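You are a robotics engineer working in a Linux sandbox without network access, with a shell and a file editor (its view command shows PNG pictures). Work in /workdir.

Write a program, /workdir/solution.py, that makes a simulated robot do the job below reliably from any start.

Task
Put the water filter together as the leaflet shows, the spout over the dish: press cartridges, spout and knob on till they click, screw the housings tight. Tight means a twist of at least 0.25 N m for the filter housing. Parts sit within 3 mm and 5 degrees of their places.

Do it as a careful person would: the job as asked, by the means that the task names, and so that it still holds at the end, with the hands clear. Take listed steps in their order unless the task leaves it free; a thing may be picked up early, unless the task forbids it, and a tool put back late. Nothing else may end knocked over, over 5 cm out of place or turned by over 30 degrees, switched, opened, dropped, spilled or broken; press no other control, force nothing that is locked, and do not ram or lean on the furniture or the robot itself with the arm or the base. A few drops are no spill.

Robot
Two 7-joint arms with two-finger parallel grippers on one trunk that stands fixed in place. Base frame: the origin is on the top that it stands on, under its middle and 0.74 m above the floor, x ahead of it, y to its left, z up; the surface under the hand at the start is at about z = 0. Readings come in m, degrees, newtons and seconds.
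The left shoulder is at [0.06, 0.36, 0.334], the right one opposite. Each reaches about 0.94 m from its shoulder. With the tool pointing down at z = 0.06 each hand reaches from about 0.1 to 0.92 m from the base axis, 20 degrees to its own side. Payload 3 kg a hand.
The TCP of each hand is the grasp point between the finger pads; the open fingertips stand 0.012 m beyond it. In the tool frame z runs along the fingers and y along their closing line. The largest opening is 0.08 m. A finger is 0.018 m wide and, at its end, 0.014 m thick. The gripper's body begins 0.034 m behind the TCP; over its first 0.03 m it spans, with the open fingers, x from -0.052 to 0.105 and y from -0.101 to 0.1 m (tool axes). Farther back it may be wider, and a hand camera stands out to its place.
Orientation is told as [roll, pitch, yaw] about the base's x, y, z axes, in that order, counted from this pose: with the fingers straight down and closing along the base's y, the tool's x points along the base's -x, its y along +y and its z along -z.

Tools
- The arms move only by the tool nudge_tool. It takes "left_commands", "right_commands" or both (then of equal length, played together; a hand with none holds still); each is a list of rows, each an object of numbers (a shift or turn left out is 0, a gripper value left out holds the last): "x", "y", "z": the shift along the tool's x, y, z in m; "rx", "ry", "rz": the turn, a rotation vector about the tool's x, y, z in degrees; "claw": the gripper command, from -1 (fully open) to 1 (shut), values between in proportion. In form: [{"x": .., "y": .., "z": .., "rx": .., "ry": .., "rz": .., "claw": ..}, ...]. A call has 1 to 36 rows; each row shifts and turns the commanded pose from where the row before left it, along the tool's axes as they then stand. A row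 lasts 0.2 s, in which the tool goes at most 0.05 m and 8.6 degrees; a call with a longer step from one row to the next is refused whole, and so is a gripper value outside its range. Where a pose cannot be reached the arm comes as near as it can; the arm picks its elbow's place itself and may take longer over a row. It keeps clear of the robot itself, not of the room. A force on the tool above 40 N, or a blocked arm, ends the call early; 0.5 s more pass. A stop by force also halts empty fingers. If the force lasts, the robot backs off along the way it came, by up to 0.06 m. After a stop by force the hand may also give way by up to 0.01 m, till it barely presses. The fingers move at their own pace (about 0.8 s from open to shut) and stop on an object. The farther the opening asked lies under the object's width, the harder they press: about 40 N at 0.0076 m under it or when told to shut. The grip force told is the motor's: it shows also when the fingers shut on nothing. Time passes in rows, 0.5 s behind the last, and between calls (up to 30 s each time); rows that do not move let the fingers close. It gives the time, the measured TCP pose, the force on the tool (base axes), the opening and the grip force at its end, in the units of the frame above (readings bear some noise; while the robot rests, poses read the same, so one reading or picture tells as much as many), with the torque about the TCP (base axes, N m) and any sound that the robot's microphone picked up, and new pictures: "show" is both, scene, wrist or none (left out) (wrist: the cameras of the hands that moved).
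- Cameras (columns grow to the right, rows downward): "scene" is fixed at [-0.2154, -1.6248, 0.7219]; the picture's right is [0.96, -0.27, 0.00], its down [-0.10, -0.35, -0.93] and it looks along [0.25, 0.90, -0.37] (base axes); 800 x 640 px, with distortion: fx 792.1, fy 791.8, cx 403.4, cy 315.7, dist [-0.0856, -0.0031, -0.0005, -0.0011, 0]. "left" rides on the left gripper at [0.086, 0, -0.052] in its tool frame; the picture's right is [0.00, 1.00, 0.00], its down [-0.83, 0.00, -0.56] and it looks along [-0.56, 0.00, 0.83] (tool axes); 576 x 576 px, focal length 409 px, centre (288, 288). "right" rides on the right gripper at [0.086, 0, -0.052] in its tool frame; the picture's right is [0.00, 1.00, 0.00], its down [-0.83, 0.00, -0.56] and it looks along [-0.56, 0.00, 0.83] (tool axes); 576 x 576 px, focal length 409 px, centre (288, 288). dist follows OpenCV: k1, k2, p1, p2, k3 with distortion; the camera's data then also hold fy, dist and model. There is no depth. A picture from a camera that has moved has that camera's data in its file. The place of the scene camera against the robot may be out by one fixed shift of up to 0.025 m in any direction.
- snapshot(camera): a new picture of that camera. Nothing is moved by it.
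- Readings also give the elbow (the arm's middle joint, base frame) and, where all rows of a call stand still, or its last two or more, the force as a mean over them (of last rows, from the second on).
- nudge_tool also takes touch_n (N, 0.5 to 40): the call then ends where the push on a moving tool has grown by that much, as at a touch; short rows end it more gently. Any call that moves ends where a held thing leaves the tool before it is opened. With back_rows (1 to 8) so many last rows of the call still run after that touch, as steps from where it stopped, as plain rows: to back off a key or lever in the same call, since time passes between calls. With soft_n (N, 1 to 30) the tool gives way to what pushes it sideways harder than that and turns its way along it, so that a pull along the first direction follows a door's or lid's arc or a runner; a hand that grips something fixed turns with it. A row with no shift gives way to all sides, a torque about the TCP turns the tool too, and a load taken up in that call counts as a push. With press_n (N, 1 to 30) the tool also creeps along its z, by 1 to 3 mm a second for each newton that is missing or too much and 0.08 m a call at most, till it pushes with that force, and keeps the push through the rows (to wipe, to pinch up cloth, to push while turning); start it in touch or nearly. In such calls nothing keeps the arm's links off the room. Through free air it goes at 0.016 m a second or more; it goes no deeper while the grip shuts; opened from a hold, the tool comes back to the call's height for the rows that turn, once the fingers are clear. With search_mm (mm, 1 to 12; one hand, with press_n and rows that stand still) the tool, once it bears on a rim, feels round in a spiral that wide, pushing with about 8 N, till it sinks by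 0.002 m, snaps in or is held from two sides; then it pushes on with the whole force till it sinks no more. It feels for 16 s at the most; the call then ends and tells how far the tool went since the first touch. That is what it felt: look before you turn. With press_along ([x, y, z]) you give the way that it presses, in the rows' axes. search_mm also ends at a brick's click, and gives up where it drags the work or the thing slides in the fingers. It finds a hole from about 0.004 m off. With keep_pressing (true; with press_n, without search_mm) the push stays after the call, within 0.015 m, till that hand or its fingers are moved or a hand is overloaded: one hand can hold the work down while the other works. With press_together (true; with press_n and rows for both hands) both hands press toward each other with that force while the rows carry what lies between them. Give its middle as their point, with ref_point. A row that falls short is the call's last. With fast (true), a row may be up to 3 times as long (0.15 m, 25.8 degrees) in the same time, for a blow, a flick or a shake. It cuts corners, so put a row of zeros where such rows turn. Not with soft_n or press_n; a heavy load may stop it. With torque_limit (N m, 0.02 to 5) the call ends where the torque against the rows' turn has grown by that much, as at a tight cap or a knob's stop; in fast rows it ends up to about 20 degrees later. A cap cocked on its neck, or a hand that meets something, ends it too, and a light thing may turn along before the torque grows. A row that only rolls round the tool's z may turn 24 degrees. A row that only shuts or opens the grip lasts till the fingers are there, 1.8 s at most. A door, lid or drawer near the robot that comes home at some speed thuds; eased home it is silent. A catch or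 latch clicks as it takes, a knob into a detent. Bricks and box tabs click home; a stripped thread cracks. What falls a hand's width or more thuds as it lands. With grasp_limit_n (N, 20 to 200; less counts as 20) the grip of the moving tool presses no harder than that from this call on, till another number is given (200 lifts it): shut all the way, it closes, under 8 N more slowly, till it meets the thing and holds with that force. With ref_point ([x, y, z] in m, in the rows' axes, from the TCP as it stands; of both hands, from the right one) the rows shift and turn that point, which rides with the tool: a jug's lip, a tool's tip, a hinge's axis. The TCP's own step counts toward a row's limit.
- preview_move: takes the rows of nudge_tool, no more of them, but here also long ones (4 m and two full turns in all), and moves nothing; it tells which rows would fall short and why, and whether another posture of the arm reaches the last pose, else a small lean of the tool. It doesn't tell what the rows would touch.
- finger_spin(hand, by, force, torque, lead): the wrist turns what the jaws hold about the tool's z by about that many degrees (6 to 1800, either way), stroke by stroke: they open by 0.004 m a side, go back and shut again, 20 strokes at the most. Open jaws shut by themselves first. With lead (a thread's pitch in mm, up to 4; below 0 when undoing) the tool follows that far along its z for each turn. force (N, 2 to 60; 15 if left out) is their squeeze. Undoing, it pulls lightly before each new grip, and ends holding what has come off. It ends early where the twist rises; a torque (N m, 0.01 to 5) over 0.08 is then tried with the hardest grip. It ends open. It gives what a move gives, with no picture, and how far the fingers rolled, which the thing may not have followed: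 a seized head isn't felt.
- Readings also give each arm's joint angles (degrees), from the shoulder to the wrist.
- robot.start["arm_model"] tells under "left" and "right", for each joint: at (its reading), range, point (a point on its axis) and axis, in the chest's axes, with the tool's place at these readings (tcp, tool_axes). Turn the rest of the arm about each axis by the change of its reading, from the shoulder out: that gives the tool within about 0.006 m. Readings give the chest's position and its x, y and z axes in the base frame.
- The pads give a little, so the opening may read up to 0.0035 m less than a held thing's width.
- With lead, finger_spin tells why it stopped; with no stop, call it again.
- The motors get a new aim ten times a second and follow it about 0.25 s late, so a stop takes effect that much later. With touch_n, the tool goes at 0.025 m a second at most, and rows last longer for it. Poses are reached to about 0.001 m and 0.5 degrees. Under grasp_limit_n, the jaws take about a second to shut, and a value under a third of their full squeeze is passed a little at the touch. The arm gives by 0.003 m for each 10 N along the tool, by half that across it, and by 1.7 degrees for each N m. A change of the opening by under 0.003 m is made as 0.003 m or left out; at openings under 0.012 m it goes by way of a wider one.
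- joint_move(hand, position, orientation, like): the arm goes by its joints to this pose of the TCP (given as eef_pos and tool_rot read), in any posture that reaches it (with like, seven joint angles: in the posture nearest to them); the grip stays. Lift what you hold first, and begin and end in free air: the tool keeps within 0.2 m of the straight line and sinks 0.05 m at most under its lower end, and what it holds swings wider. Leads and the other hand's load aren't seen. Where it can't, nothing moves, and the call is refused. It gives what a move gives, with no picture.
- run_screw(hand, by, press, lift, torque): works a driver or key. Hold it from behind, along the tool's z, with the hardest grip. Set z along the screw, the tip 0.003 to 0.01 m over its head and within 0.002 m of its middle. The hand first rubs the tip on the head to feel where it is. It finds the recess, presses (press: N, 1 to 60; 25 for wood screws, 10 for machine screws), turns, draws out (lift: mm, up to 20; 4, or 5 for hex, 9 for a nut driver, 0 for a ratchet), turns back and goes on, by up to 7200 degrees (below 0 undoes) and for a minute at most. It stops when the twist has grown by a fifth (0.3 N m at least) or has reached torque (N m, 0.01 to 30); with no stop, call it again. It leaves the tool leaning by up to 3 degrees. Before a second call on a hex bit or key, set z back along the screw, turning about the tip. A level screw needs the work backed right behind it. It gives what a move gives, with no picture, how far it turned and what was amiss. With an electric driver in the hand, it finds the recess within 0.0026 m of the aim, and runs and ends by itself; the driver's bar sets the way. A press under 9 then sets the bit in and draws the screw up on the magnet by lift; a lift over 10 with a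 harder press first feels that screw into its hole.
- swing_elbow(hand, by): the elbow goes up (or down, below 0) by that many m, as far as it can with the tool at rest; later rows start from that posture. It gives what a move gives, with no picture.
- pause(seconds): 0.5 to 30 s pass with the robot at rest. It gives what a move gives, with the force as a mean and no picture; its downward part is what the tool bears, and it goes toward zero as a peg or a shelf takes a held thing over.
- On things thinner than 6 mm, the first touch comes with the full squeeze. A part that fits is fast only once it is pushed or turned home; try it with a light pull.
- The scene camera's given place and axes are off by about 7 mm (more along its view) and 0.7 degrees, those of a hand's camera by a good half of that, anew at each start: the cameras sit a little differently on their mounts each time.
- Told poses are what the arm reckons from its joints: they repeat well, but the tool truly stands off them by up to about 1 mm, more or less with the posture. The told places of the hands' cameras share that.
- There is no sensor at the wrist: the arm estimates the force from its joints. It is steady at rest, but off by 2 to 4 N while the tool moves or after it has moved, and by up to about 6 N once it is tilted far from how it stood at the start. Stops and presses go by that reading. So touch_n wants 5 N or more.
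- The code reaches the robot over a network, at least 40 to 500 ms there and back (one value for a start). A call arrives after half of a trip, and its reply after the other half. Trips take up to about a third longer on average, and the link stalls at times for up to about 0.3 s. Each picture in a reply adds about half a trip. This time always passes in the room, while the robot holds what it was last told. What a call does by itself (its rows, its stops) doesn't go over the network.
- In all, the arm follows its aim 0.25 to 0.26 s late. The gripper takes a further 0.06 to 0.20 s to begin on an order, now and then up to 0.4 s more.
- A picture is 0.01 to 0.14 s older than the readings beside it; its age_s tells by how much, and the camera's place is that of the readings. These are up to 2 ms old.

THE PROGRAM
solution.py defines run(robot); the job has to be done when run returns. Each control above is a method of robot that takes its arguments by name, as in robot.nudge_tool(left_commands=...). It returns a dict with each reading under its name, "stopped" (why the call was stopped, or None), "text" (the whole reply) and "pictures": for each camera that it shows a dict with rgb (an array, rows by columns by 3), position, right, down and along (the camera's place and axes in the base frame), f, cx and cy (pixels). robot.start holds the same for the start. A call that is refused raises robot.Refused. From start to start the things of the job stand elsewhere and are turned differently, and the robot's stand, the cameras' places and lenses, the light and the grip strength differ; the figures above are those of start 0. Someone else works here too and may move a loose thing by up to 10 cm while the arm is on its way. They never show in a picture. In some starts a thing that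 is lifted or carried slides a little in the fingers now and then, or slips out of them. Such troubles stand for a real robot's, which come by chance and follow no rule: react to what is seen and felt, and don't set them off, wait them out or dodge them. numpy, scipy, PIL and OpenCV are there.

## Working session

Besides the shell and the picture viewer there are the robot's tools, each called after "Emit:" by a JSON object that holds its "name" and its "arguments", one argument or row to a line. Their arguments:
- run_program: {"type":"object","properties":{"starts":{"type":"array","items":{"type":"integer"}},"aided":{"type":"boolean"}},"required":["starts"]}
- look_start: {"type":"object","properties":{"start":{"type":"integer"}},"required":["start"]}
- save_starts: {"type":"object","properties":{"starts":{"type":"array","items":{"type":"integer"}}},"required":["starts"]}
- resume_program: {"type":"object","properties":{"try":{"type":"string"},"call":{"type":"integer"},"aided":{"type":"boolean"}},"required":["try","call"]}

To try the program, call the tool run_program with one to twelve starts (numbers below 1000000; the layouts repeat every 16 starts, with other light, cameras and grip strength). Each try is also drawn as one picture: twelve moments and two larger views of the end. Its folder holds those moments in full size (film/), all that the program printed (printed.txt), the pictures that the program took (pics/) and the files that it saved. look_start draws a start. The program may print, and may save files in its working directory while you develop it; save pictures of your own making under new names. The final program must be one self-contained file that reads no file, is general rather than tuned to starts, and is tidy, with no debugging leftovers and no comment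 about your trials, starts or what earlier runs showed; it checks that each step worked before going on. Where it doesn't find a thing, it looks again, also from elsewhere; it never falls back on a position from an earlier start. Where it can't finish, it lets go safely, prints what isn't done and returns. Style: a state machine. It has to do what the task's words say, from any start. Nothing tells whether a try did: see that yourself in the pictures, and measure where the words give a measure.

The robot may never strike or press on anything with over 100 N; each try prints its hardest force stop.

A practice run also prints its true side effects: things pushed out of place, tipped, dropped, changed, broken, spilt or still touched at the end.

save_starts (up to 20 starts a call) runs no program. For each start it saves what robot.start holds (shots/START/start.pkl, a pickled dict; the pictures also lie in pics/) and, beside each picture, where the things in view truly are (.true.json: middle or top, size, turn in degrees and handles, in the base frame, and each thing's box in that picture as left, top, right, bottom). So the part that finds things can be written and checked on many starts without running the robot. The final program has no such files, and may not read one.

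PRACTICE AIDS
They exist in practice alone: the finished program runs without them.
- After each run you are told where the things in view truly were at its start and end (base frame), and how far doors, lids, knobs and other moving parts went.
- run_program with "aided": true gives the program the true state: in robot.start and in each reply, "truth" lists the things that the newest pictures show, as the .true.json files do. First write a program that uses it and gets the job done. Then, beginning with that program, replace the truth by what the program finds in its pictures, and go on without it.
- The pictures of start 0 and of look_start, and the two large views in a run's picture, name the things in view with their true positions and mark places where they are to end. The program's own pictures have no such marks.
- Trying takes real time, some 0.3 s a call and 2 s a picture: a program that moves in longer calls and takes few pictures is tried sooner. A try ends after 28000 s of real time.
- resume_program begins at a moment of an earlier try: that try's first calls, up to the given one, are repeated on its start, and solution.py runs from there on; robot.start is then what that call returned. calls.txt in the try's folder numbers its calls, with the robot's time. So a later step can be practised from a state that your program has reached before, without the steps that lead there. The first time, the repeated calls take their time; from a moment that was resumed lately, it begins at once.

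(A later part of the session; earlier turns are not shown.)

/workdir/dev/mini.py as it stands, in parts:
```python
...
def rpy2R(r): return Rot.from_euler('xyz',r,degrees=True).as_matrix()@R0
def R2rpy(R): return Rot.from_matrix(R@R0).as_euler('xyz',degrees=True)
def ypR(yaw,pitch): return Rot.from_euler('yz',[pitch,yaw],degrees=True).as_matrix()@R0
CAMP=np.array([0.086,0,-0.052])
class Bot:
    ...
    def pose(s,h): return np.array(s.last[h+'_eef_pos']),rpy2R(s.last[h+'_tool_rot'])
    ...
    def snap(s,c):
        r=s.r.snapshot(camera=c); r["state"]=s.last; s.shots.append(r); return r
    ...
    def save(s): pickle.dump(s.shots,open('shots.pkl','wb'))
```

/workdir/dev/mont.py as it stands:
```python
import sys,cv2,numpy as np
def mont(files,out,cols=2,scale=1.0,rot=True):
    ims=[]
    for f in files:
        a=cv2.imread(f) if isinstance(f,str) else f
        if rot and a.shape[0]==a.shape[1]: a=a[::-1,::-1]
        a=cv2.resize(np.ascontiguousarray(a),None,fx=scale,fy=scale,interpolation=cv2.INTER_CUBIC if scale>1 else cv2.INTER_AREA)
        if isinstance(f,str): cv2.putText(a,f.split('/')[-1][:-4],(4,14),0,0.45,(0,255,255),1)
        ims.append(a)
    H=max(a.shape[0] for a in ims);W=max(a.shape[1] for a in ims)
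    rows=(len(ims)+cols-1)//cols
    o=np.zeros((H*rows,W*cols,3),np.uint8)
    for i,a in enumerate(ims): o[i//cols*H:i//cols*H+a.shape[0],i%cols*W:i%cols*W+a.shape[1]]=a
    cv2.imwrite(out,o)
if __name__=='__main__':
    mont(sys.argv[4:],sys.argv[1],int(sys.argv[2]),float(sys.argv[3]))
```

View /workdir/v/a.png

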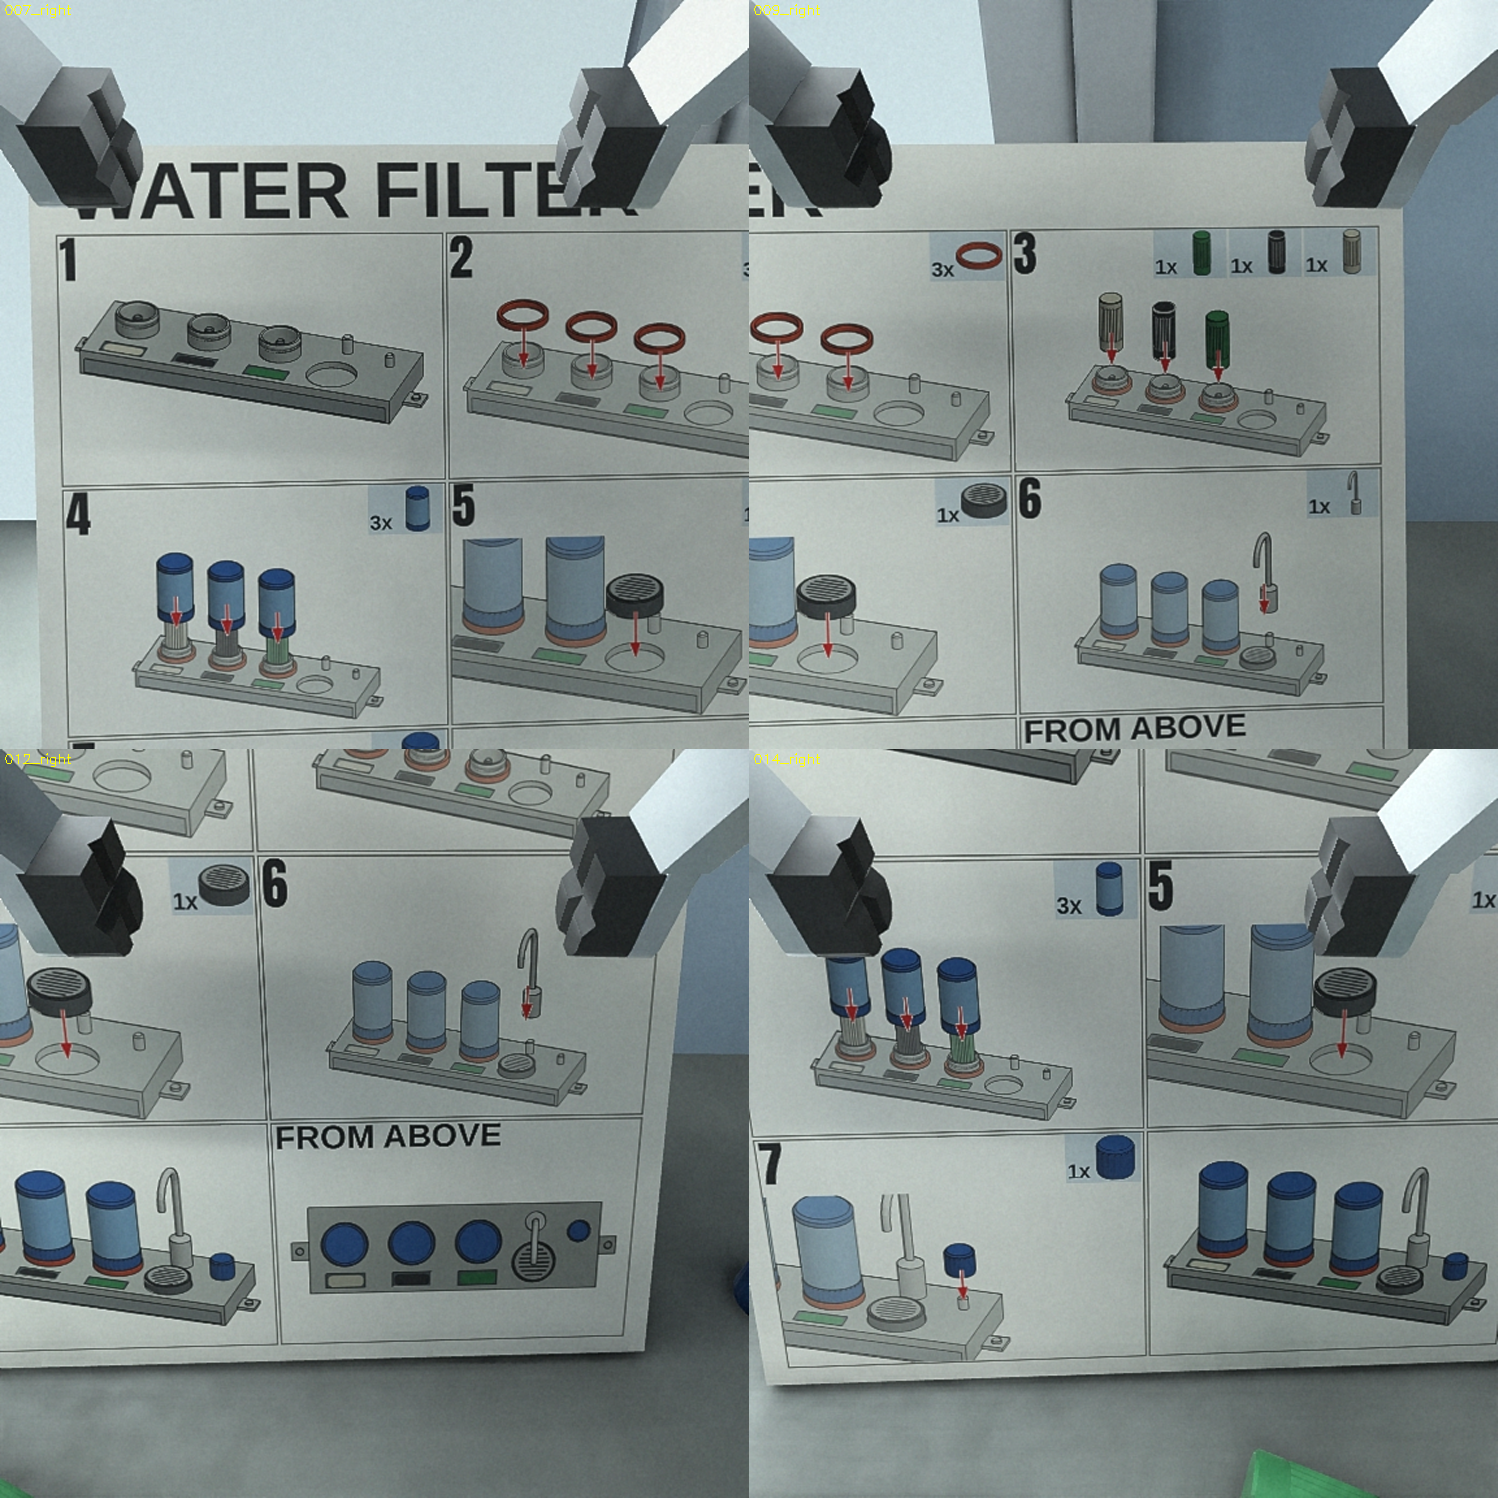

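View /workdir/v/b.png

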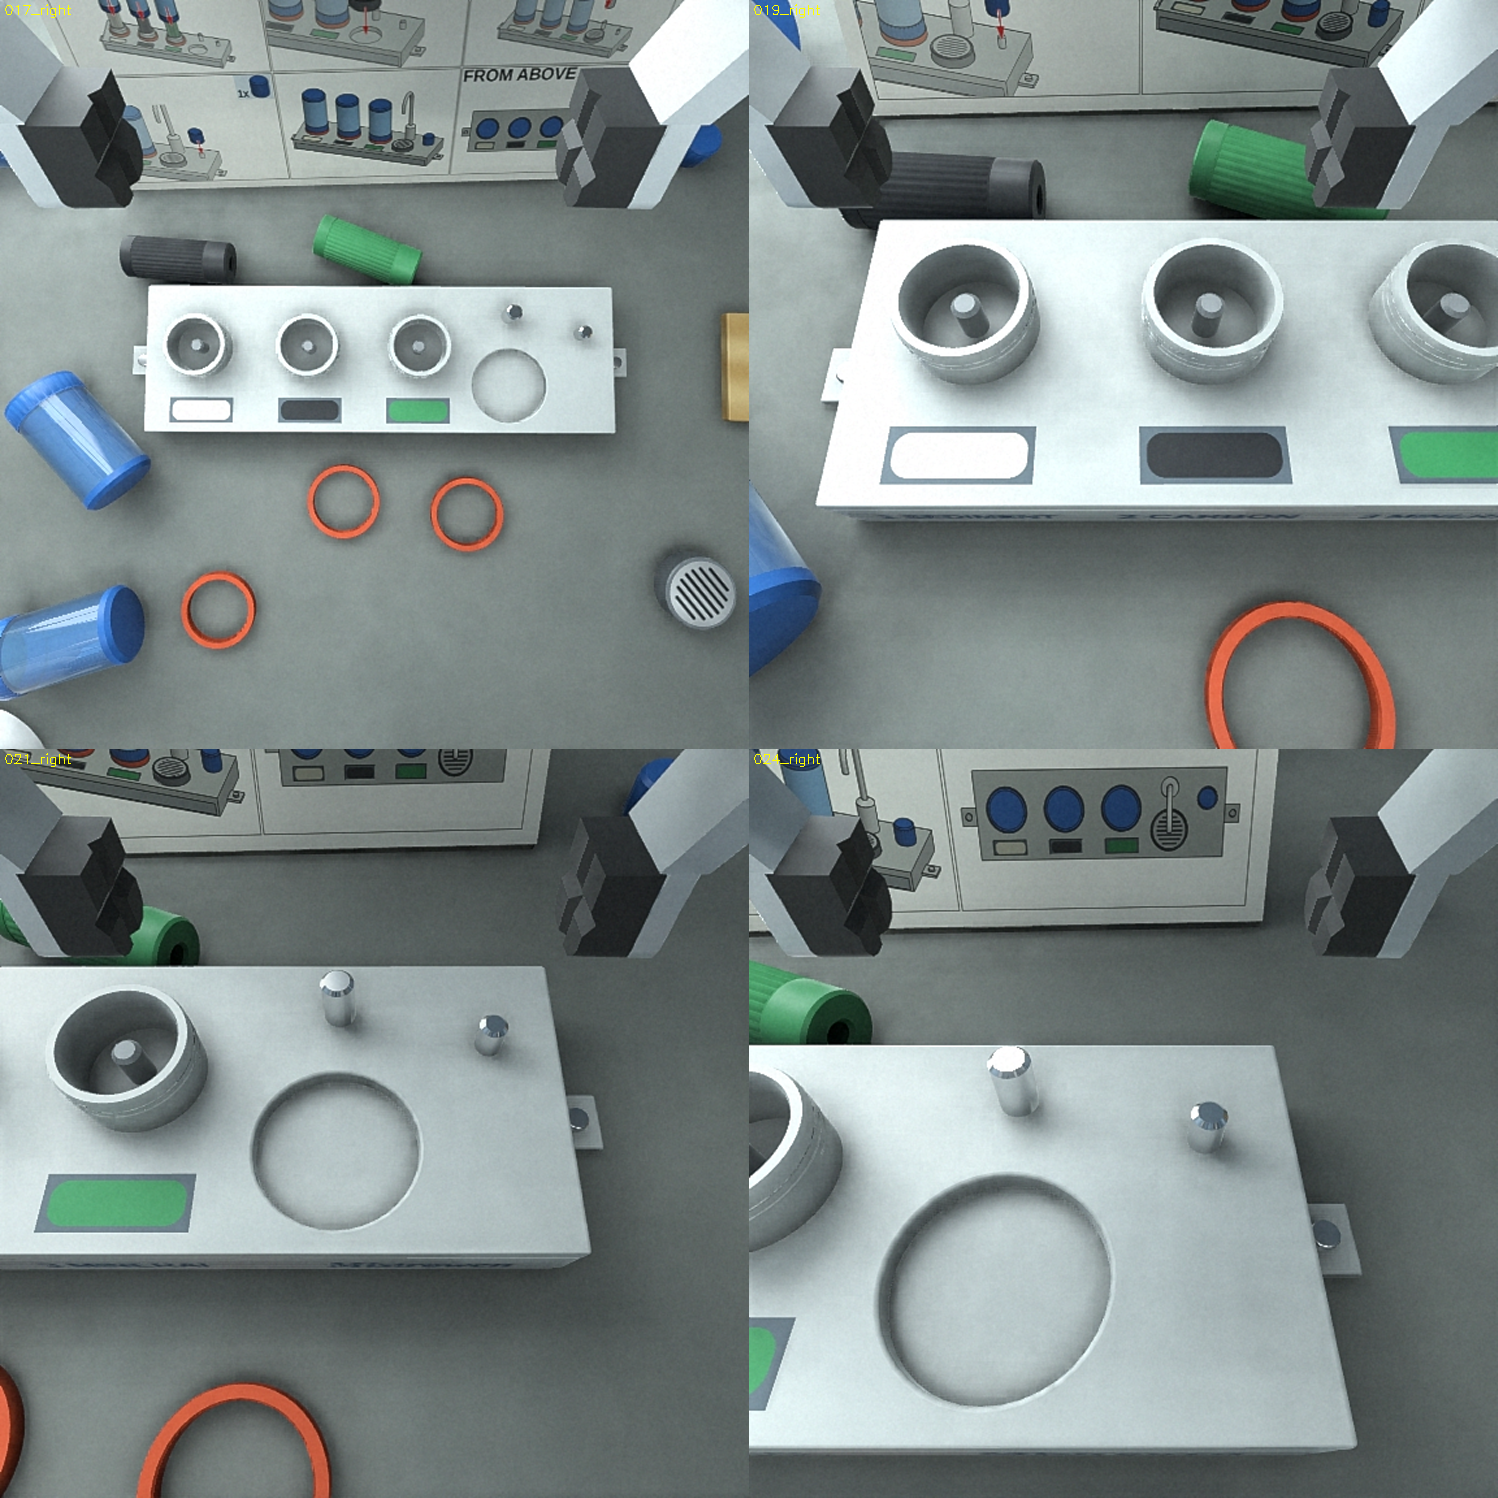

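```bash
cd /workdir; python3 - <<'E'
import pickle,numpy as np,sys
sys.path.insert(0,'dev')
from mini import *
for s in range(16):
    d=pickle.load(open(f'shots/{s}/start.pkl','rb'))
    o=[]
    for h in ('left','right'):
        p=d['pictures'][h]; R=rpy2R(d[h+'_tool_rot'])
        o.append((p['f'],p['cx'],p['cy'],p.get('dist'),np.round(R.T@(p['position']-d[h+'_eef_pos']),4).tolist(),np.round(R.T@p['along'],3).tolist()))
    print(s,o,d['arm_model']['left']['point'][0],d['chest position'])
print(d['arm_model']['left']['range'],d['arm_model']['right']['range'])
r=pickle.load(open('runs/004_start2/shots.pkl','rb'))
print(r[4]['state']['text']); print(r[4]['taken']); print(str(r[4]['truth'])[:700]); print(r[4]['state'].keys())
E
pip list 2>/dev/null | head -40; which gcc g++ cc
```

```text
0 [(409.3, 288.0, 288.0, None, [0.0861, -0.0003, -0.0511], [-0.563, 0.0, 0.826]), (409.3, 288.0, 288.0, None, [0.0864, 0.0002, -0.0522], [-0.564, -0.0, 0.826])] [0.06, 0.36, 0.0] [-0.0001, 0.0001, 0.3339]
1 [(409.3, 288.0, 288.0, None, [0.0862, -0.0001, -0.0512], [-0.563, 0.0, 0.827]), (409.3, 288.0, 288.0, None, [0.0865, -0.0001, -0.0526], [-0.562, -0.0, 0.827])] [0.06, 0.36, 0.0] [-0.0001, 0.0, 0.3339]
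2 [(409.3, 288.0, 288.0, None, [0.0865, -0.0003, -0.0512], [-0.562, 0.002, 0.828]), (409.3, 288.0, 288.0, None, [0.0862, 0.0001, -0.0526], [-0.561, 0.003, 0.828])] [0.06, 0.36, 0.0] [-0.0002, -0.0, 0.334]
3 [(409.3, 288.0, 288.0, None, [0.0868, 0.0001, -0.0509], [-0.561, 0.002, 0.828]), (409.3, 288.0, 288.0, None, [0.0863, -0.0001, -0.0529], [-0.562, 0.003, 0.827])] [0.06, 0.36, 0.0] [-0.0002, -0.0001, 0.334]
4 [(409.3, 288.0, 288.0, None, [0.0866, 0.0, -0.0514], [-0.561, 0.0, 0.828]), (409.3, 288.0, 288.0, None, [0.0865, 0.0002, -0.0523], [-0.562, 0.0, 0.827])] [0.06, 0.36, 0.0] [0.0001, -0.0001, 0.334]
5 [(409.3, 288.0, 288.0, None, [0.0863, -0.0001, -0.0513], [-0.562, -0.0, 0.827]), (409.3, 288.0, 288.0, None, [0.0864, -0.0001, -0.0526], [-0.561, -0.0, 0.828])] [0.06, 0.36, 0.0] [0.0001, 0.0002, 0.3342]
6 [(409.3, 288.0, 288.0, None, [0.0867, 0.0, -0.0512], [-0.562, 0.0, 0.827]), (409.3, 288.0, 288.0, None, [0.0861, 0.0002, -0.0524], [-0.561, -0.001, 0.828])] [0.06, 0.36, 0.0] [-0.0001, -0.0, 0.3341]
7 [(409.3, 288.0, 288.0, None, [0.0865, -0.0002, -0.051], [-0.563, 0.002, 0.826]), (409.3, 288.0, 288.0, None, [0.0863, 0.0001, -0.0527], [-0.563, 0.002, 0.827])] [0.06, 0.36, 0.0] [0.0003, 0.0, 0.3342]
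8 [(409.3, 288.0, 288.0, None, [0.0864, -0.0001, -0.0512], [-0.562, 0.002, 0.827]), (409.3, 288.0, 288.0, None, [0.0863, 0.0004, -0.0524], [-0.562, 0.001, 0.827])] [0.06, 0.36, 0.0] [0.0001, 0.0001, 0.3339]
9 [(409.3, 288.0, 288.0, None, [0.0865, 0.0, -0.0512], [-0.563, 0.0, 0.826]), (409.3, 288.0, 288.0, None, [0.0861, -0.0001, -0.053], [-0.563, -0.001, 0.827])] [0.06, 0.36, 0.0] [0.0, 0.0001, 0.3339]
10 [(409.3, 288.0, 288.0, None, [0.0863, 0.0004, -0.0514], [-0.563, 0.001, 0.826]), (409.3, 288.0, 288.0, None, [0.0864, -0.0002, -0.0524], [-0.563, 0.001, 0.826])] [0.06, 0.36, 0.0] [-0.0, -0.0001, 0.3341]
11 [(409.3, 288.0, 288.0, None, [0.0865, -0.0001, -0.0516], [-0.562, -0.001, 0.827]), (409.3, 288.0, 288.0, None, [0.0863, 0.0001, -0.0524], [-0.563, -0.001, 0.826])] [0.06, 0.36, 0.0] [-0.0001, 0.0, 0.334]
12 [(409.3, 288.0, 288.0, None, [0.0864, -0.0005, -0.0509], [-0.563, 0.001, 0.827]), (409.3, 288.0, 288.0, None, [0.0864, 0.0003, -0.0525], [-0.563, 0.001, 0.827])] [0.06, 0.36, 0.0] [0.0001, 0.0002, 0.334]
13 [(409.3, 288.0, 288.0, None, [0.0865, 0.0003, -0.0512], [-0.563, 0.0, 0.827]), (409.3, 288.0, 288.0, None, [0.0863, -0.0001, -0.0525], [-0.563, 0.001, 0.827])] [0.06, 0.36, 0.0] [0.0001, -0.0, 0.3339]
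14 [(409.3, 288.0, 288.0, None, [0.0864, 0.0001, -0.0513], [-0.561, 0.001, 0.828]), (409.3, 288.0, 288.0, None, [0.0863, -0.0, -0.0525], [-0.562, -0.0, 0.827])] [0.06, 0.36, 0.0] [-0.0, -0.0, 0.3341]
15 [(409.3, 288.0, 288.0, None, [0.0864, -0.0002, -0.0512], [-0.562, 0.0, 0.827]), (409.3, 288.0, 288.0, None, [0.0864, 0.0005, -0.0524], [-0.561, -0.0, 0.828])] [0.06, 0.36, 0.0] [0.0001, 0.0001, 0.3339]
[[-164.0, 164.0], [-99.0, 99.0], [-164.0, 164.0], [6.0, 174.0], [-164.0, 164.0], [-33.0, 179.0], [-209.0, 119.0]] [[-164.0, 164.0], [-99.0, 99.0], [-164.0, 164.0], [6.0, 174.0], [-164.0, 164.0], [-33.0, 179.0], [-209.0, 119.0]]
clock: 14.8
left_eef_pos: [0.4495, 0.4001, 0.3496]
left_tool_rot: [0.0, 0.0, 0.0]
left_force: [0.1, 0.5, 1.7]
left_wrist_torque: [-0.16, 0.03, 0.13]
left_width: 0.0799
left_grasp_force: 0.0
left_joint angles: [-4.2, -28.4, -1.5, 144.4, -0.8, 63.9, -5.2]
left_elbow: [-0.018, 0.3571, 0.651]
right_eef_pos: [0.5657, 0.12, 0.1821]
right_tool_rot: [0.0, -14.9, -0.2]
right_force: [-3.0, -1.2, -0.7]
right_wrist_torque: [0.02, -0.11, -0.14]
right_width: 0.0799
right_grasp_force: 0.1
right_joint angles: [19.8, 34.7, 29.1, 99.2, -38.6, 44.9, 69.8]
right_elbow: [0.2709, -0.2409, 0.553]
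right joints allow a turn about the tool's z of: [100.0, -290.0]
chest position: [-0.0002, -0.0, 0.334]
chest axes: [[1.0, 0.0001, 0.0], [-0.0001, 1.0, 0.0], [0.0, 0.0, 1.0]]

[{'name': 'seal ring', 'centre': [0.295, 0.059, 0.004], 'size': [0.059, 0.059, 0.008], 'yaw': -179.0, 'tilt': 0, 'foot_top_z': [0.0, 0.008]}, {'name': 'seal ring', 'centre': [0.207, 0.16, 0.004], 'size': [0.059, 0.059, 0.008], 'yaw': -176.0, 'tilt': 0, 'foot_top_z': [0.0, 0.008]}, {'name': 'seal ring', 'centre': [0.285, -0.042, 0.004], 'size': [0.059, 0.059, 0.008], 'yaw': 69.0, 'tilt': 0, 'foot_top_z': [0.0, 0.008]}, {'name': 'drip dish', 'centre': [0.227, -0.223, 0.01], 'size': [0.056, 0.056, 0.02], 'yaw': 39.0, 'tilt': 0, 'foot_top_z': [0.0, 0.02]}, {'name': 'sediment cartridge', 'centre': [0.393, 0.419, 0.017], 'size': [0.034, 0.034, 0.085], 'yaw': -68.0, 'tilt': 90, 'foot_top_z': [0.0, 
dict_keys(['stopped', 'text', 'clock', 'left_eef_pos', 'left_tool_rot', 'left_force', 'left_wrist_torque', 'left_width', 'left_grasp_force', 'left_joint angles', 'left_elbow', 'right_eef_pos', 'right_tool_rot', 'right_force', 'right_wrist_torque', 'right_width', 'right_grasp_force', 'right_joint angles', 'right_elbow', "right joints allow a turn about the tool's z of", 'chest position', 'chest axes', 'truth', 'pictures'])which: no gcc in (/usr/local/sbin:/usr/local/bin:/usr/sbin:/usr/bin:/sbin:/bin)
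which: no g++ in (/usr/local/sbin:/usr/local/bin:/usr/sbin:/usr/bin:/sbin:/bin)
which: no cc in (/usr/local/sbin:/usr/local/bin:/usr/sbin:/usr/bin:/sbin:/bin)
```

View /workdir/runs/004_start2/film.png

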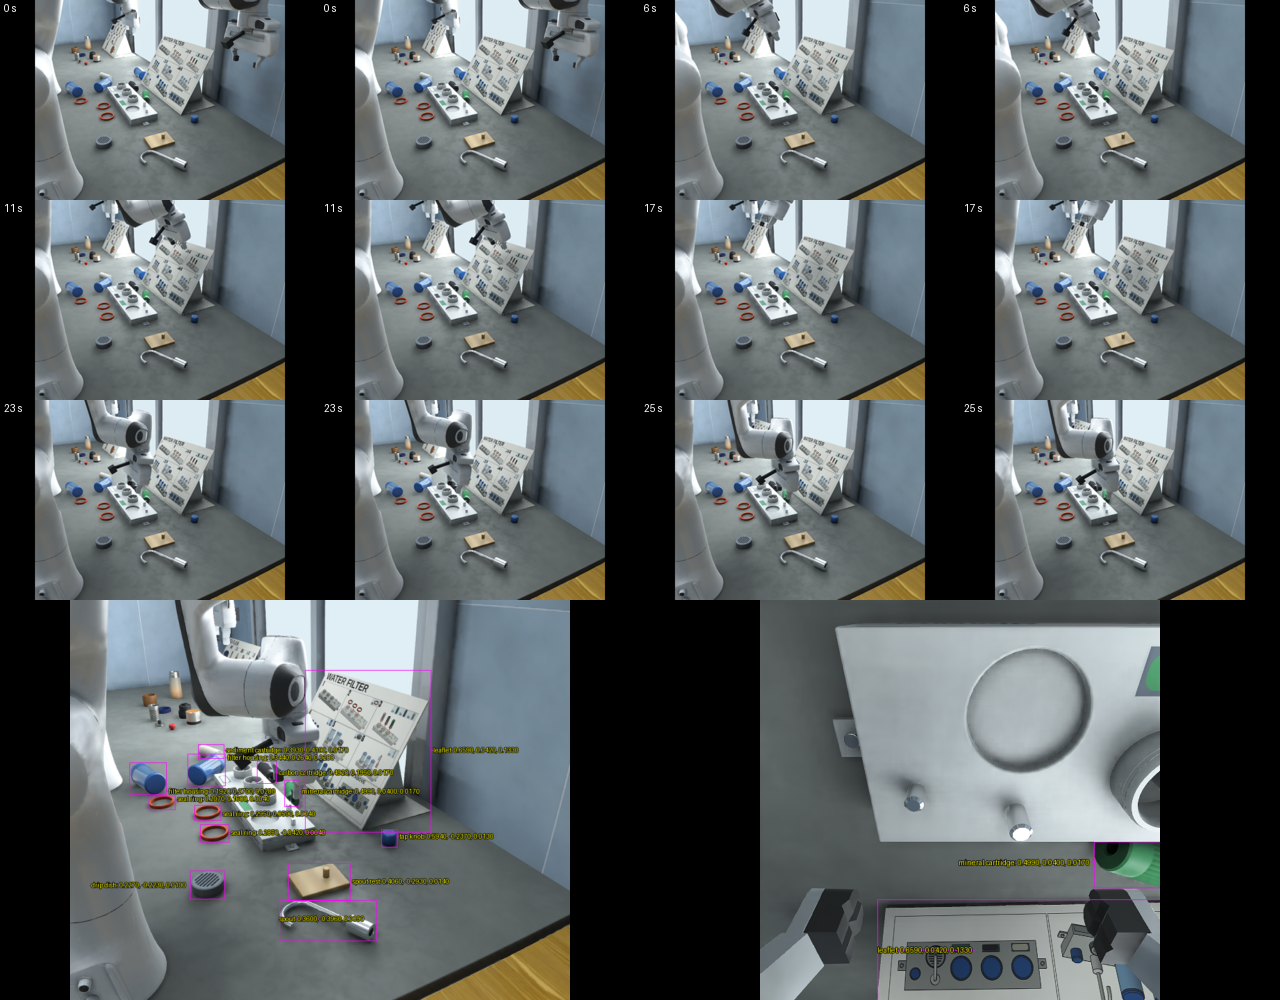

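```bash
cd /workdir; mkdir -p src; cat > dev/kin0.py <<'E'
import numpy as np
UP = np.array([0.0, 0.0, 1.0])
def turn(axis, angle):
    angle = np.asarray(angle, float)
    i, j = (axis + 1) % 3, (axis + 2) % 3
    m = np.zeros(angle.shape + (3, 3))
    m[..., axis, axis] = 1
    m[..., i, i] = m[..., j, j] = np.cos(angle)
    m[..., j, i] = np.sin(angle)
    m[..., i, j] = -np.sin(angle)
    return m
def wrap(a): return (a+np.pi)%(2*np.pi)-np.pi
DH=[(0,0,0),(0,0,-90),(0,0.316,90),(0.0825,0,90),(-0.0825,0.384,-90),(0,0,90),(0.088,0,90)]
TOOL=0.207
class Kin:
    def __init__(s,model,chest):
        s.sh=np.array(model['point'][0])+chest
        m=np.sign(model['axis'][0][2])
        s.sign=np.array([m,1,m,-1,m,-1,m]); s.off=np.radians([0,0,0,0,0,180,0])
        r=s.q(np.array(model['range']).T); s.lo,s.hi=r.min(0),r.max(0)
        s.flip=turn(2,np.pi)
    def q(s,reading): return np.radians(reading)*s.sign+s.off
    def reading(s,q): return np.degrees((q-s.off)*s.sign)
    def frames(s,q):
        R=np.broadcast_to(np.eye(3),q.shape[:-1]+(3,3)); p=np.broadcast_to(s.sh,q.shape[:-1]+(3,)); Rs=[];ps=[]
        for i,(a,d,al) in enumerate(DH):
            p=p+R[...,0]*a; R=R@turn(0,np.radians(al))@turn(2,q[...,i]); p=p+R[...,2]*d
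            Rs.append(R);ps.append(p)
        Rs.append(R@s.flip); ps.append(p+R[...,2]*TOOL)
        return np.stack(ps,-2),np.stack(Rs,-3)
    def ik(s,p,R,n=48):
        q7=np.linspace(s.lo[6],s.hi[6],n)
        R6=(R@s.flip)[...,None,:,:]@turn(2,-q7)@turn(0,-np.pi/2)
        v=s.sh-((p-TOOL*R[...,2])[...,None,:]-0.088*R6[...,0])
        v6=np.einsum('...ji,...j->...i',R6,v)
        A,B=complex(-0.0825,-0.316),complex(-0.0825,0.384)
        with np.errstate(invalid='ignore'):
            q4=wrap(np.angle(A/B)+np.arccos((abs(A)**2+abs(B)**2-(v*v).sum(-1))/(2*abs(A*B))))
            v4=A*np.exp(-1j*q4)-B
            a5=np.arcsin(v6[...,2]/v4.real)
        out=[]
        for q5 in (a5,wrap(np.pi-a5)):
            q6=(np.arctan2(v4.imag,v4.real*np.cos(q5))-np.arctan2(v6[...,1],v6[...,0]))%(2*np.pi)
            h=turn(0,np.pi/2)
            R3=R6@np.swapaxes(h@turn(2,q4)@h.T@turn(2,q5)@h@turn(2,q6),-1,-2)
            for k in (1,-1):
                out.append(np.stack([np.arctan2(k*R3[...,1,2],k*R3[...,0,2]),k*np.arccos(np.clip(R3[...,2,2],-1,1)),np.arctan2(k*R3[...,2,1],-k*R3[...,2,0]),q4,q5,q6,q7+0*q4],-1))
        return np.concatenate(out,-2)
    def cost(s,q):
        u=(2*q-s.lo-s.hi)/(s.hi-s.lo)
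        c=(u**2*np.array([1,.3,2,.2,1,.2,.3])).sum(-1)+(np.maximum(np.abs(u)-0.8,0)**2).sum(-1)*50
        return np.where((np.abs(u)<0.99).all(-1),c,np.inf)
    def best(s,p,R):
        Q=s.ik(np.array(p,float),R,200); c=s.cost(Q); i=np.argmin(c); return Q[i] if np.isfinite(c[i]) else None
E
python3 - <<'E'
import pickle,sys
sys.path.insert(0,'dev')
from mini import *
from kin0 import *
np.set_printoptions(precision=4,suppress=True,linewidth=150)
d=pickle.load(open('shots/2/start.pkl','rb'))
K={h:Kin(d['arm_model'][h],np.array([0,0,0.334])) for h in('left','right')}
sts=[r['state'] for r in pickle.load(open('runs/004_start2/shots.pkl','rb'))]
for st,h in [(s,'right') for s in sts]+[(pickle.load(open(f'shots/{i}/start.pkl','rb')),'left') for i in range(4)]:
    k=K[h]; q=k.q(st[h+'_joint angles']); P,Rs=k.frames(q); R=rpy2R(st[h+'_tool_rot'])
    Q=k.ik(P[-1],Rs[-1],2000); e=np.abs(Q-q).max(-1)
    print(h,(P[-1]-st[h+'_eef_pos'])*1000,np.degrees(Rot.from_matrix(R.T@Rs[-1]).as_rotvec()),(P[3]-st[h+'_elbow'])*1000,np.nanmin(e), k.reading(k.best(P[-1],Rs[-1])).round())
E
```

```text
right [ 0.127  -0.4193  0.1711] [ 0.0054 -0.0015 -0.0111] [0.1907 0.2954 0.3483] 0.0035523219062218447 [ 38.  -4.  12. 131. -29.  39.  70.]
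right [ 0.6755 -0.6045 -0.2489] [-0.0087 -0.0358  0.0138] [ 0.795   0.099  -0.0646] 0.00194923319885687 [ 44.  29.   2.  91. -26.  45.  61.]
right [-0.0613 -0.0927 -0.6024] [0.0005 0.1043 0.0199] [ 0.1707 -0.3547 -0.3643] 0.004899499247159489 [ 19.   8.  11. 123. -28.  29.  51.]
right [ 0.2767 -0.6161 -0.3315] [0.0658 0.0016 0.1324] [ 0.4469 -0.113   0.447 ] 0.0015611007161435708 [ 27.  14.   4. 128. -20.  26.  48.]
right [-0.4189 -0.1346 -0.3127] [ 0.004   0.0666 -0.0297] [ 0.5277 -0.3376 -0.2397] 0.001072282944227121 [ 41.  31.   5. 101. -21.  40.  60.]
right [-0.7865  0.4368 -0.2404] [ 0.0173  0.1204 -0.027 ] [ 0.5386 -0.0228  0.1767] 0.0026299252860954025 [ 24.  11.  19. 100.  16.  92.  40.]
right [ 0.2427 -0.383  -0.0835] [0.0613 0.0509 0.1436] [ 0.0317 -0.4153 -0.2051] 0.0003714094783814348 [ 39.  25.  15. 114.   2.  47.  51.]
right [-0.2416  0.1294 -0.1198] [ 0.0445  0.0032 -0.0605] [-0.0458  0.3192  0.2481] 0.005217342123613133 [ 23.   6.  15. 144.   8.  39.  32.]
right [-0.3033 -0.2963 -0.4008] [-0.0085  0.0429 -0.0231] [ 0.1226 -0.5719 -0.0091] 0.0010891394064423826 [ 28.   9.   7. 146.  -2.  25.  37.]
left [-0.0233 -0.6026 -0.0919] [ 0.0266  0.0028 -0.0082] [0.3945 0.0988 0.1802] 0.023967666832864276 [ 10.   2.  15. 116.  -1.  61.  25.]
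left [-0.1786 -0.2258  0.062 ] [0.013  0.0152 0.0094] [ 0.3505 -0.5772  0.1051] 0.0018648025984613625 [  4. -29.   5. 144.   3.  65.   7.]
left [-0.1106  0.0492  0.0335] [ 0.0175 -0.0002 -0.0646] [-0.1693  0.3764 -0.1127] 0.007585852961096387 [  3.  -5.  -5. 133.  -1.  52.  -1.]
left [0.1242 0.242  0.049 ] [-0.0194 -0.0092  0.0491] [-0.445   0.1043 -0.1788] 0.07921204490365152 [ -7.   1.  25. 119.  -0.  60.  18.]
```

```bash
cd /workdir; cat dev/mini.py dev/kin0.py > dev/base0.py; cat >> dev/base0.py <<'E'
class Bot2(Bot):
    def __init__(s,robot,model=None):
        Bot.__init__(s,robot)
        model=robot.start.get('arm_model') or pickle.load(open('/workdir/shots/2/start.pkl','rb'))['arm_model']
        s.K={h:Kin(model[h],np.array([0,0,0.334])) for h in('left','right')}
    def jm(s,h,p,R):
        k=s.K[h]; q=k.best(p,R)
        if q is None: print('no ik',p); return None
        t0=s.last['clock']; w=time.time()
        try: s.last=s.r.joint_move(hand=h,position=[float(x) for x in p],orientation=[float(x) for x in R2rpy(R)],like=[float(x) for x in k.reading(q)])
        except s.r.Refused as e: print('refused',e); return None
        p1,R1=s.pose(h)
        print(h,'jm',np.round(p,3),'err',np.round((p1-p)*1000,1),np.round(np.degrees(Rot.from_matrix(R.T@R1).as_rotvec()),1),'dq',np.round(s.last[h+'_joint angles']-k.reading(q)),'dt %.1f wall %.1f'%(s.last['clock']-t0,time.time()-w),s.last['stopped'])
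        return s.last
    def jlook(s,h,tgt,dist,yaw,el):
        R=ypR(yaw,el); al=R@np.array([-0.563,0,0.8264])
        p=np.array(tgt)-al*dist-R@CAMP
        if s.jm(h,p,R): return s.snap(h)
E
cat dev/base0.py > solution.py; cat >> solution.py <<'E'
def run(robot):
    b=Bot2(robot)
    b.jm('left',[0.35,0.55,0.40],ypR(0,0))
    r=b.jm('right',[0.40,-0.1,0.35],ypR(0,0)); print(r['text'])
    c=[0.41,0.04,0.03]
    for yaw,el,d in [(0,30,0.40),(0,0,0.33),(60,10,0.33),(100,20,0.33),(150,20,0.36),(90,0,0.3),(0,15,0.3),(-60,10,0.33),(-90,20,0.33)]:
        b.jlook('right',c,d,yaw,el)
    b.jlook('right',[0.41,0.11,0.03],0.22,0,25)
    b.jlook('right',[0.41,-0.06,0.03],0.22,0,25)
    b.jlook('right',[0.41,-0.06,0.03],0.22,90,-10)
    # spout
    for yaw,el in [(0,30),(50,30),(50,0),(-30,0)]:
        b.jlook('right',[0.36,-0.396,0.009],0.22,yaw,el)
    b.jm('right',[0.4,-0.4,0.3],ypR(0,0))
    for yaw,el in [(0,30),(0,-15)]: b.jlook('right',[0.594,-0.237,0.013],0.2,yaw-30,el)
    b.jm('right',[0.4,-0.3,0.3],ypR(0,0))
    for yaw,el in [(90,30),(120,0)]: b.jlook('right',[0.227,-0.223,0.01],0.2,yaw,el)
    b.jm('right',[0.42,-0.25,0.35],ypR(0,0))
    # left: parts
    for yaw,el in [(0,30),(22,-10),(-68,-10),(112,-10)]: b.jlook('left',[0.393,0.419,0.017],0.19,yaw,el)
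    for yaw,el in [(0,30),(0,-10),(89,-10),(-60,-10)]: b.jlook('left',[0.596,0.344,0.028],0.21,yaw,el)
    # hand seen from the other camera
    b.jm('left',[0.40,0.12,0.33],ypR(0,0))
    R=ypR(90,-56); b.jm('right',np.array([0.40,-0.2,0.40])-R@CAMP,R); b.snap('right')
    b.jm('left',[0.40,0.12,0.33],ypR(90,0)); b.snap('right')
    b.jm('left',[0.40,0.12,0.33],ypR(-90,0)); b.snap('right')
    b.save()
E
```

```text
(no output)
```

Emit:
{"name": "run_program", "arguments": {
  "starts": [2]
}}

```text
start 2: the program ran to its end; ended at 121 s after 66 calls; force stops 0; side effects: none; picture: runs/005_start2/film.png
truly, at the start (base frame, m): seal ring middle [0.295, 0.059, 0.004], turned -179.0 degrees; seal ring middle [0.207, 0.16, 0.004], turned -176.0 degrees; seal ring middle [0.285, -0.042, 0.004], turned 69.0 degrees; drip dish middle [0.227, -0.223, 0.01], turned 39.0 degrees; sediment cartridge middle [0.393, 0.419, 0.017], turned -68.0 degrees; filter housing middle [0.344, 0.264, 0.028], turned 43.0 degrees; carbon cartridge middle [0.492, 0.195, 0.017], turned 86.0 degrees; filter housing middle [0.192, 0.27, 0.028], turned 107.0 degrees; mineral cartridge middle [0.499, 0.04, 0.017], turned 158.0 degrees; filter housing middle [0.596, 0.344, 0.028], turned 89.0 degrees; spout middle [0.36, -0.396, 0.009], turned 144.0 degrees; tap knob middle [0.594, -0.237, 0.013], turned -81.0 degrees; leaflet middle [0.659, 0.042, 0.133], turned -88.0 degrees; spout rest middle [0.406, -0.293, 0.014], turned -91.0 degrees
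truly, at the end (base frame, m): seal ring middle [0.295, 0.059, 0.004], turned -179.0 degrees; seal ring middle [0.207, 0.16, 0.004], turned -176.0 degrees; seal ring middle [0.285, -0.042, 0.004], turned 69.0 degrees; drip dish middle [0.227, -0.223, 0.01], turned 39.0 degrees; sediment cartridge middle [0.393, 0.419, 0.017], turned -68.0 degrees; filter housing middle [0.344, 0.264, 0.028], turned 43.0 degrees; carbon cartridge middle [0.492, 0.195, 0.017], turned 86.0 degrees; filter housing middle [0.192, 0.27, 0.028], turned 107.0 degrees; mineral cartridge middle [0.499, 0.04, 0.017], turned 158.0 degrees; filter housing middle [0.596, 0.344, 0.028], turned 89.0 degrees; spout middle [0.36, -0.396, 0.009], turned 144.0 degrees; tap knob middle [0.594, -0.237, 0.013], turned -81.0 degrees; leaflet middle [0.665, 0.034, 0.133], turned -90.0 degrees
3 wall 1.4 None
right jm [ 0.381 -0.371  0.14 ] err [-0.  -0.2 -0.1] [ 0.1  0.2 -0. ] dq [ 1.  0. -1. -0. -0.  0.  0.] dt 2.8 wall 1.1 None
refused it found no way there; nothing moved
refused it found no way there; nothing moved
right jm [ 0.4 -0.4  0.3] err [-0.6 -0.3  0.3] [-0.2 -0.   0.2] dq [ 1. -0. -1.  0. -0.  0.  0.] dt 3.0 wall 1.0 None
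right jm [ 0.623 -0.254  0.124] err [ 0.2  0.1 -0.2] [-0.1 -0.1 -0.1] dq [-0. -0.  1.  0. -0. -0.  0.] dt 3.0 wall 1.9 None
right jm [ 0.546 -0.209  0.116] err [-0.3 -0.4  0.4] [ 0.1 -0.  -0.1] dq [ 1. -0. -1.  0.  1.  0. -0.] dt 2.9 wall 1.3 None
right jm [ 0.4 -0.3  0.3] err [-0.4  0.2  0.1] [-0.  -0.2 -0.1] dq [ 0. -0. -0.  0. -0. -0. -0.] dt 3.1 wall 1.4 None
right jm [ 0.227 -0.189  0.121] err [-0.1 -0.3 -0.3] [ 0.2  0.1 -0.2] dq [-1. -0.  2.  0.  0. -0. -0.] dt 2.2 wall 1.1 None
right jm [ 0.24  -0.246  0.123] err [ 0.1 -0.7  0.2] [-0.   0.1  0.1] dq [-0. -1. -0.  0.  1. -0. -1.] dt 4.4 wall 2.1 None
right jm [ 0.42 -0.25  0.35] err [-0.1 -0.3  0.2] [-0.1 -0.2  0.2] dq [-0. -0.  0.  0.  0. -0. -0.] dt 5.0 wall 2.3 None
left jm [0.427 0.419 0.118] err [ 0.2 -0.3 -0.2] [0.  0.2 0. ] dq [-3.  0.  3. -0. -1.  0.  0.] dt 2.5 wall 1.5 None
left jm [0.357 0.404 0.117] err [-0.7 -0.   0. ] [ 0.1  0.1 -0. ] dq [-2.  0.  2.  0. -2. -0.  2.] dt 4.9 wall 2.2 None
left jm [0.378 0.455 0.117] err [-0.3  0.1  0.5] [-0.2 -0.2 -0.1] dq [ 1. -0. -1.  0.  0. -0. -0.] dt 4.0 wall 1.7 None
left jm [0.408 0.383 0.117] err [ 0.   0.2 -0.1] [-0.   0.1 -0.1] dq [-0.  1. -0.  0. -1. -1.  1.] dt 6.2 wall 2.8 None
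left jm [0.629 0.344 0.149] err [-0.3  0.1 -0.2] [0.1 0.  0.2] dq [-0. -0.  0.  0. -0. -0. -0.] dt 4.1 wall 2.0 None
left jm [0.543 0.344 0.142] err [0.2 0.  0.3] [0.2 0.2 0.2] dq [-1. -0.  1. -0.  0.  0. -1.] dt 3.0 wall 1.5 None
left jm [0.595 0.291 0.142] err [-0.2  0.1  0.4] [-0.   0.1 -0.2] dq [ 1.  0. -1.  0.  1.  0. -0.] dt 3.6 wall 1.6 None
left jm [0.57  0.39  0.142] err [0.4 0.3 0.1] [0.  0.1 0.2] dq [ 3.  0. -3. -0.  1.  0. -1.] dt 5.6 wall 2.5 None
left jm [0.4  0.12 0.33] err [ 0.2  0.  -0.1] [-0.1  0.1 -0.2] dq [-1. -0.  1. -0.  0.  0. -0.] dt 4.3 wall 1.6 None
right jm [ 0.4   -0.109  0.442] err [ 0.4 -0.4 -0.5] [ 0.1 -0.1 -0.2] dq [ 1.  0. -1.  0. -0. -0. -0.] dt 3.6 wall 1.6 None
left jm [0.4  0.12 0.33] err [ 0.5  0.1 -0.6] [ 0.1 -0.1  0. ] dq [ 1.  2. -1.  0. -1. -2.  1.] dt 3.1 wall 1.2 None
left jm [0.4  0.12 0.33] err [-0.1  0.2 -0.3] [ 0.   0.1 -0.1] dq [ 0.  0. -0.  0. -0.  0.  0.] dt 5.0 wall 2.1 None
```

```bash
cd /workdir; head -40 runs/005_start2/printed.txt; P=($(ls runs/005_start2/pics/*.png | tail -n +4)); echo ${#P[@]}; python3 dev/mont.py v/a.png 4 0.68 ${P[@]:0:16};  python3 dev/mont.py v/b.png 4 0.68 ${P[@]:16:16}
```

```text
left jm [0.35 0.55 0.4 ] err [-0.5 -0.2  0.1] [-0.2 -0.   0.1] dq [ 0. -0. -0.  0. -0.  0.  0.] dt 1.9 wall 0.9 None
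right jm [ 0.4  -0.1   0.35] err [0.1 0.4 0.2] [-0.  -0.2 -0.2] dq [-1. -0.  1.  0.  0. -0. -1.] dt 2.1 wall 1.0 None
clock: 4.0
left_eef_pos: [0.3495, 0.5497, 0.4002]
left_tool_rot: [0.1, 0.0, -0.1]
left_force: [0.5, -0.6, 0.9]
left_wrist_torque: [0.1, 0.17, 0.03]
left_width: 0.0799
left_grasp_force: 0.1
left_joint angles: [-21.9, -39.5, -9.2, 144.5, -6.1, 74.5, -27.4]
left_elbow: [-0.073, 0.3209, 0.6299]
right_eef_pos: [0.4001, -0.0996, 0.3502]
right_tool_rot: [0.0, -0.2, 0.2]
right_force: [-0.1, 0.3, -0.6]
right_wrist_torque: [-0.06, -0.24, -0.22]
right_width: 0.0799
right_grasp_force: 0.0
right_joint angles: [18.5, -22.7, 17.5, 138.6, 7.4, 63.2, 31.1]
right_elbow: [0.0049, -0.352, 0.6559]
chest position: [-0.0003, -0.0, 0.334]
chest axes: [[1.0, -0.0001, 0.0], [0.0001, 1.0, 0.0], [0.0, 0.0, 1.0]]
right jm [0.429 0.04  0.341] err [-0.1  0.4 -0.3] [0.  0.  0.1] dq [-1.  0.  1.  0. -0. -0.  0.] dt 2.1 wall 0.9 None
right jm [0.31  0.04  0.251] err [-0.1  0.3  0.1] [ 0.  -0.1  0.3] dq [ 0.  0. -0. -0. -0. -0.  0.] dt 2.7 wall 1.1 None
right jm [ 0.38  -0.012  0.265] err [-0.3 -0.2  0.4] [ 0.1  0.1 -0.1] dq [-5. -0.  5. -0.  0.  0. -0.] dt 3.1 wall 1.2 None
right jm [0.413 0.022 0.272] err [-0.2  0.2  0.1] [ 0.   0.3 -0.3] dq [-5.  0.  5. -0. -1.  1.  0.] dt 2.2 wall 0.9 None
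right jm [0.432 0.027 0.301] err [ 0.3 -0.1 -0.1] [-0.2  0.  -0.3] dq [ 2.  0. -2. -0. -0.  0. -0.] dt 2.6 wall 1.1 None
right jm [ 0.41  -0.043  0.226] err [ 0.2 -0.3  0.5] [ 0.   0.2 -0. ] dq [-1. -0.  1. -0. -0.  0.  0.] dt 2.5 wall 1.2 None
right jm [0.381 0.04  0.241] err [-0.3  0.1 -0.1] [ 0.2 -0.2  0. ] dq [-0.  0.  1. -0. -0. -0.  0.] dt 3.6 wall 1.4 None
right jm [0.38  0.092 0.265] err [ 0.4  0.2 -0.2] [ 0.1 -0.  -0.1] dq [-4.  0.  4. -0. -0.  0.  0.] dt 3.0 wall 1.2 None
right jm [0.41  0.058 0.272] err [ 0.3  0.2 -0.2] [-0.1  0.1  0.2] dq [ 0.  3.  1.  0. -2. -3.  1.] dt 4.3 wall 1.8 None
right jm [0.431 0.11  0.164] err [-0.3 -0.3 -0.4] [-0.1  0.   0. ] dq [-0. -0.  0.  0.  0. -0.  0.] dt 3.8 wall 1.6 None
right jm [ 0.431 -0.06   0.164] err [ 0.2  0.1 -0.2] [0.2 0.  0.1] dq [ 0.  0. -0. -0. -0.  0.  0.] dt 3.2 wall 1.2 None
right jm [ 0.41  -0.12   0.151] err [0.3 0.6 0.2] [-0.1  0.1  0.1] dq [-6.  0.  6. -0.  0.  0. -0.] dt 3.9 wall 1.5 None
right jm [ 0.392 -0.396  0.14 ] err [-0.6  0.2 -0.5] [-0.1  0.2  0. ] dq [ 2.  0. -2. -0.  0.  0. -0.] dt 3.3 wall 1.4 None
right jm [ 0.381 -0.371  0.14 ] err [-0.  -0.2 -0.1] [ 0.1  0.2 -0. ] dq [ 1.  0. -1. -0. -0.  0.  0.] dt 2.8 wall 1.1 None
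refused it found no way there; nothing moved
refused it found no way there; nothing moved
right jm [ 0.4 -0.4  0.3] err [-0.6 -0.3  0.3] [-0.2 -0.   0.2] dq [ 1. -0. -1.  0. -0.  0.  0.] dt 3.0 wall 1.0 None
right jm [ 0.623 -0.254  0.124] err [ 0.2  0.1 -0.2] [-0.1 -0.1 -0.1] dq [-0. -0.  1.  0. -0. -0.  0.] dt 3.0 wall 1.9 None
right jm [ 0.546 -0.209  0.116] err [-0.3 -0.4  0.4] [ 0.1 -0.  -0.1] dq [ 1. -0. -1.  0.  1.  0. -0.] dt 2.9 wall 1.3 None
29
```

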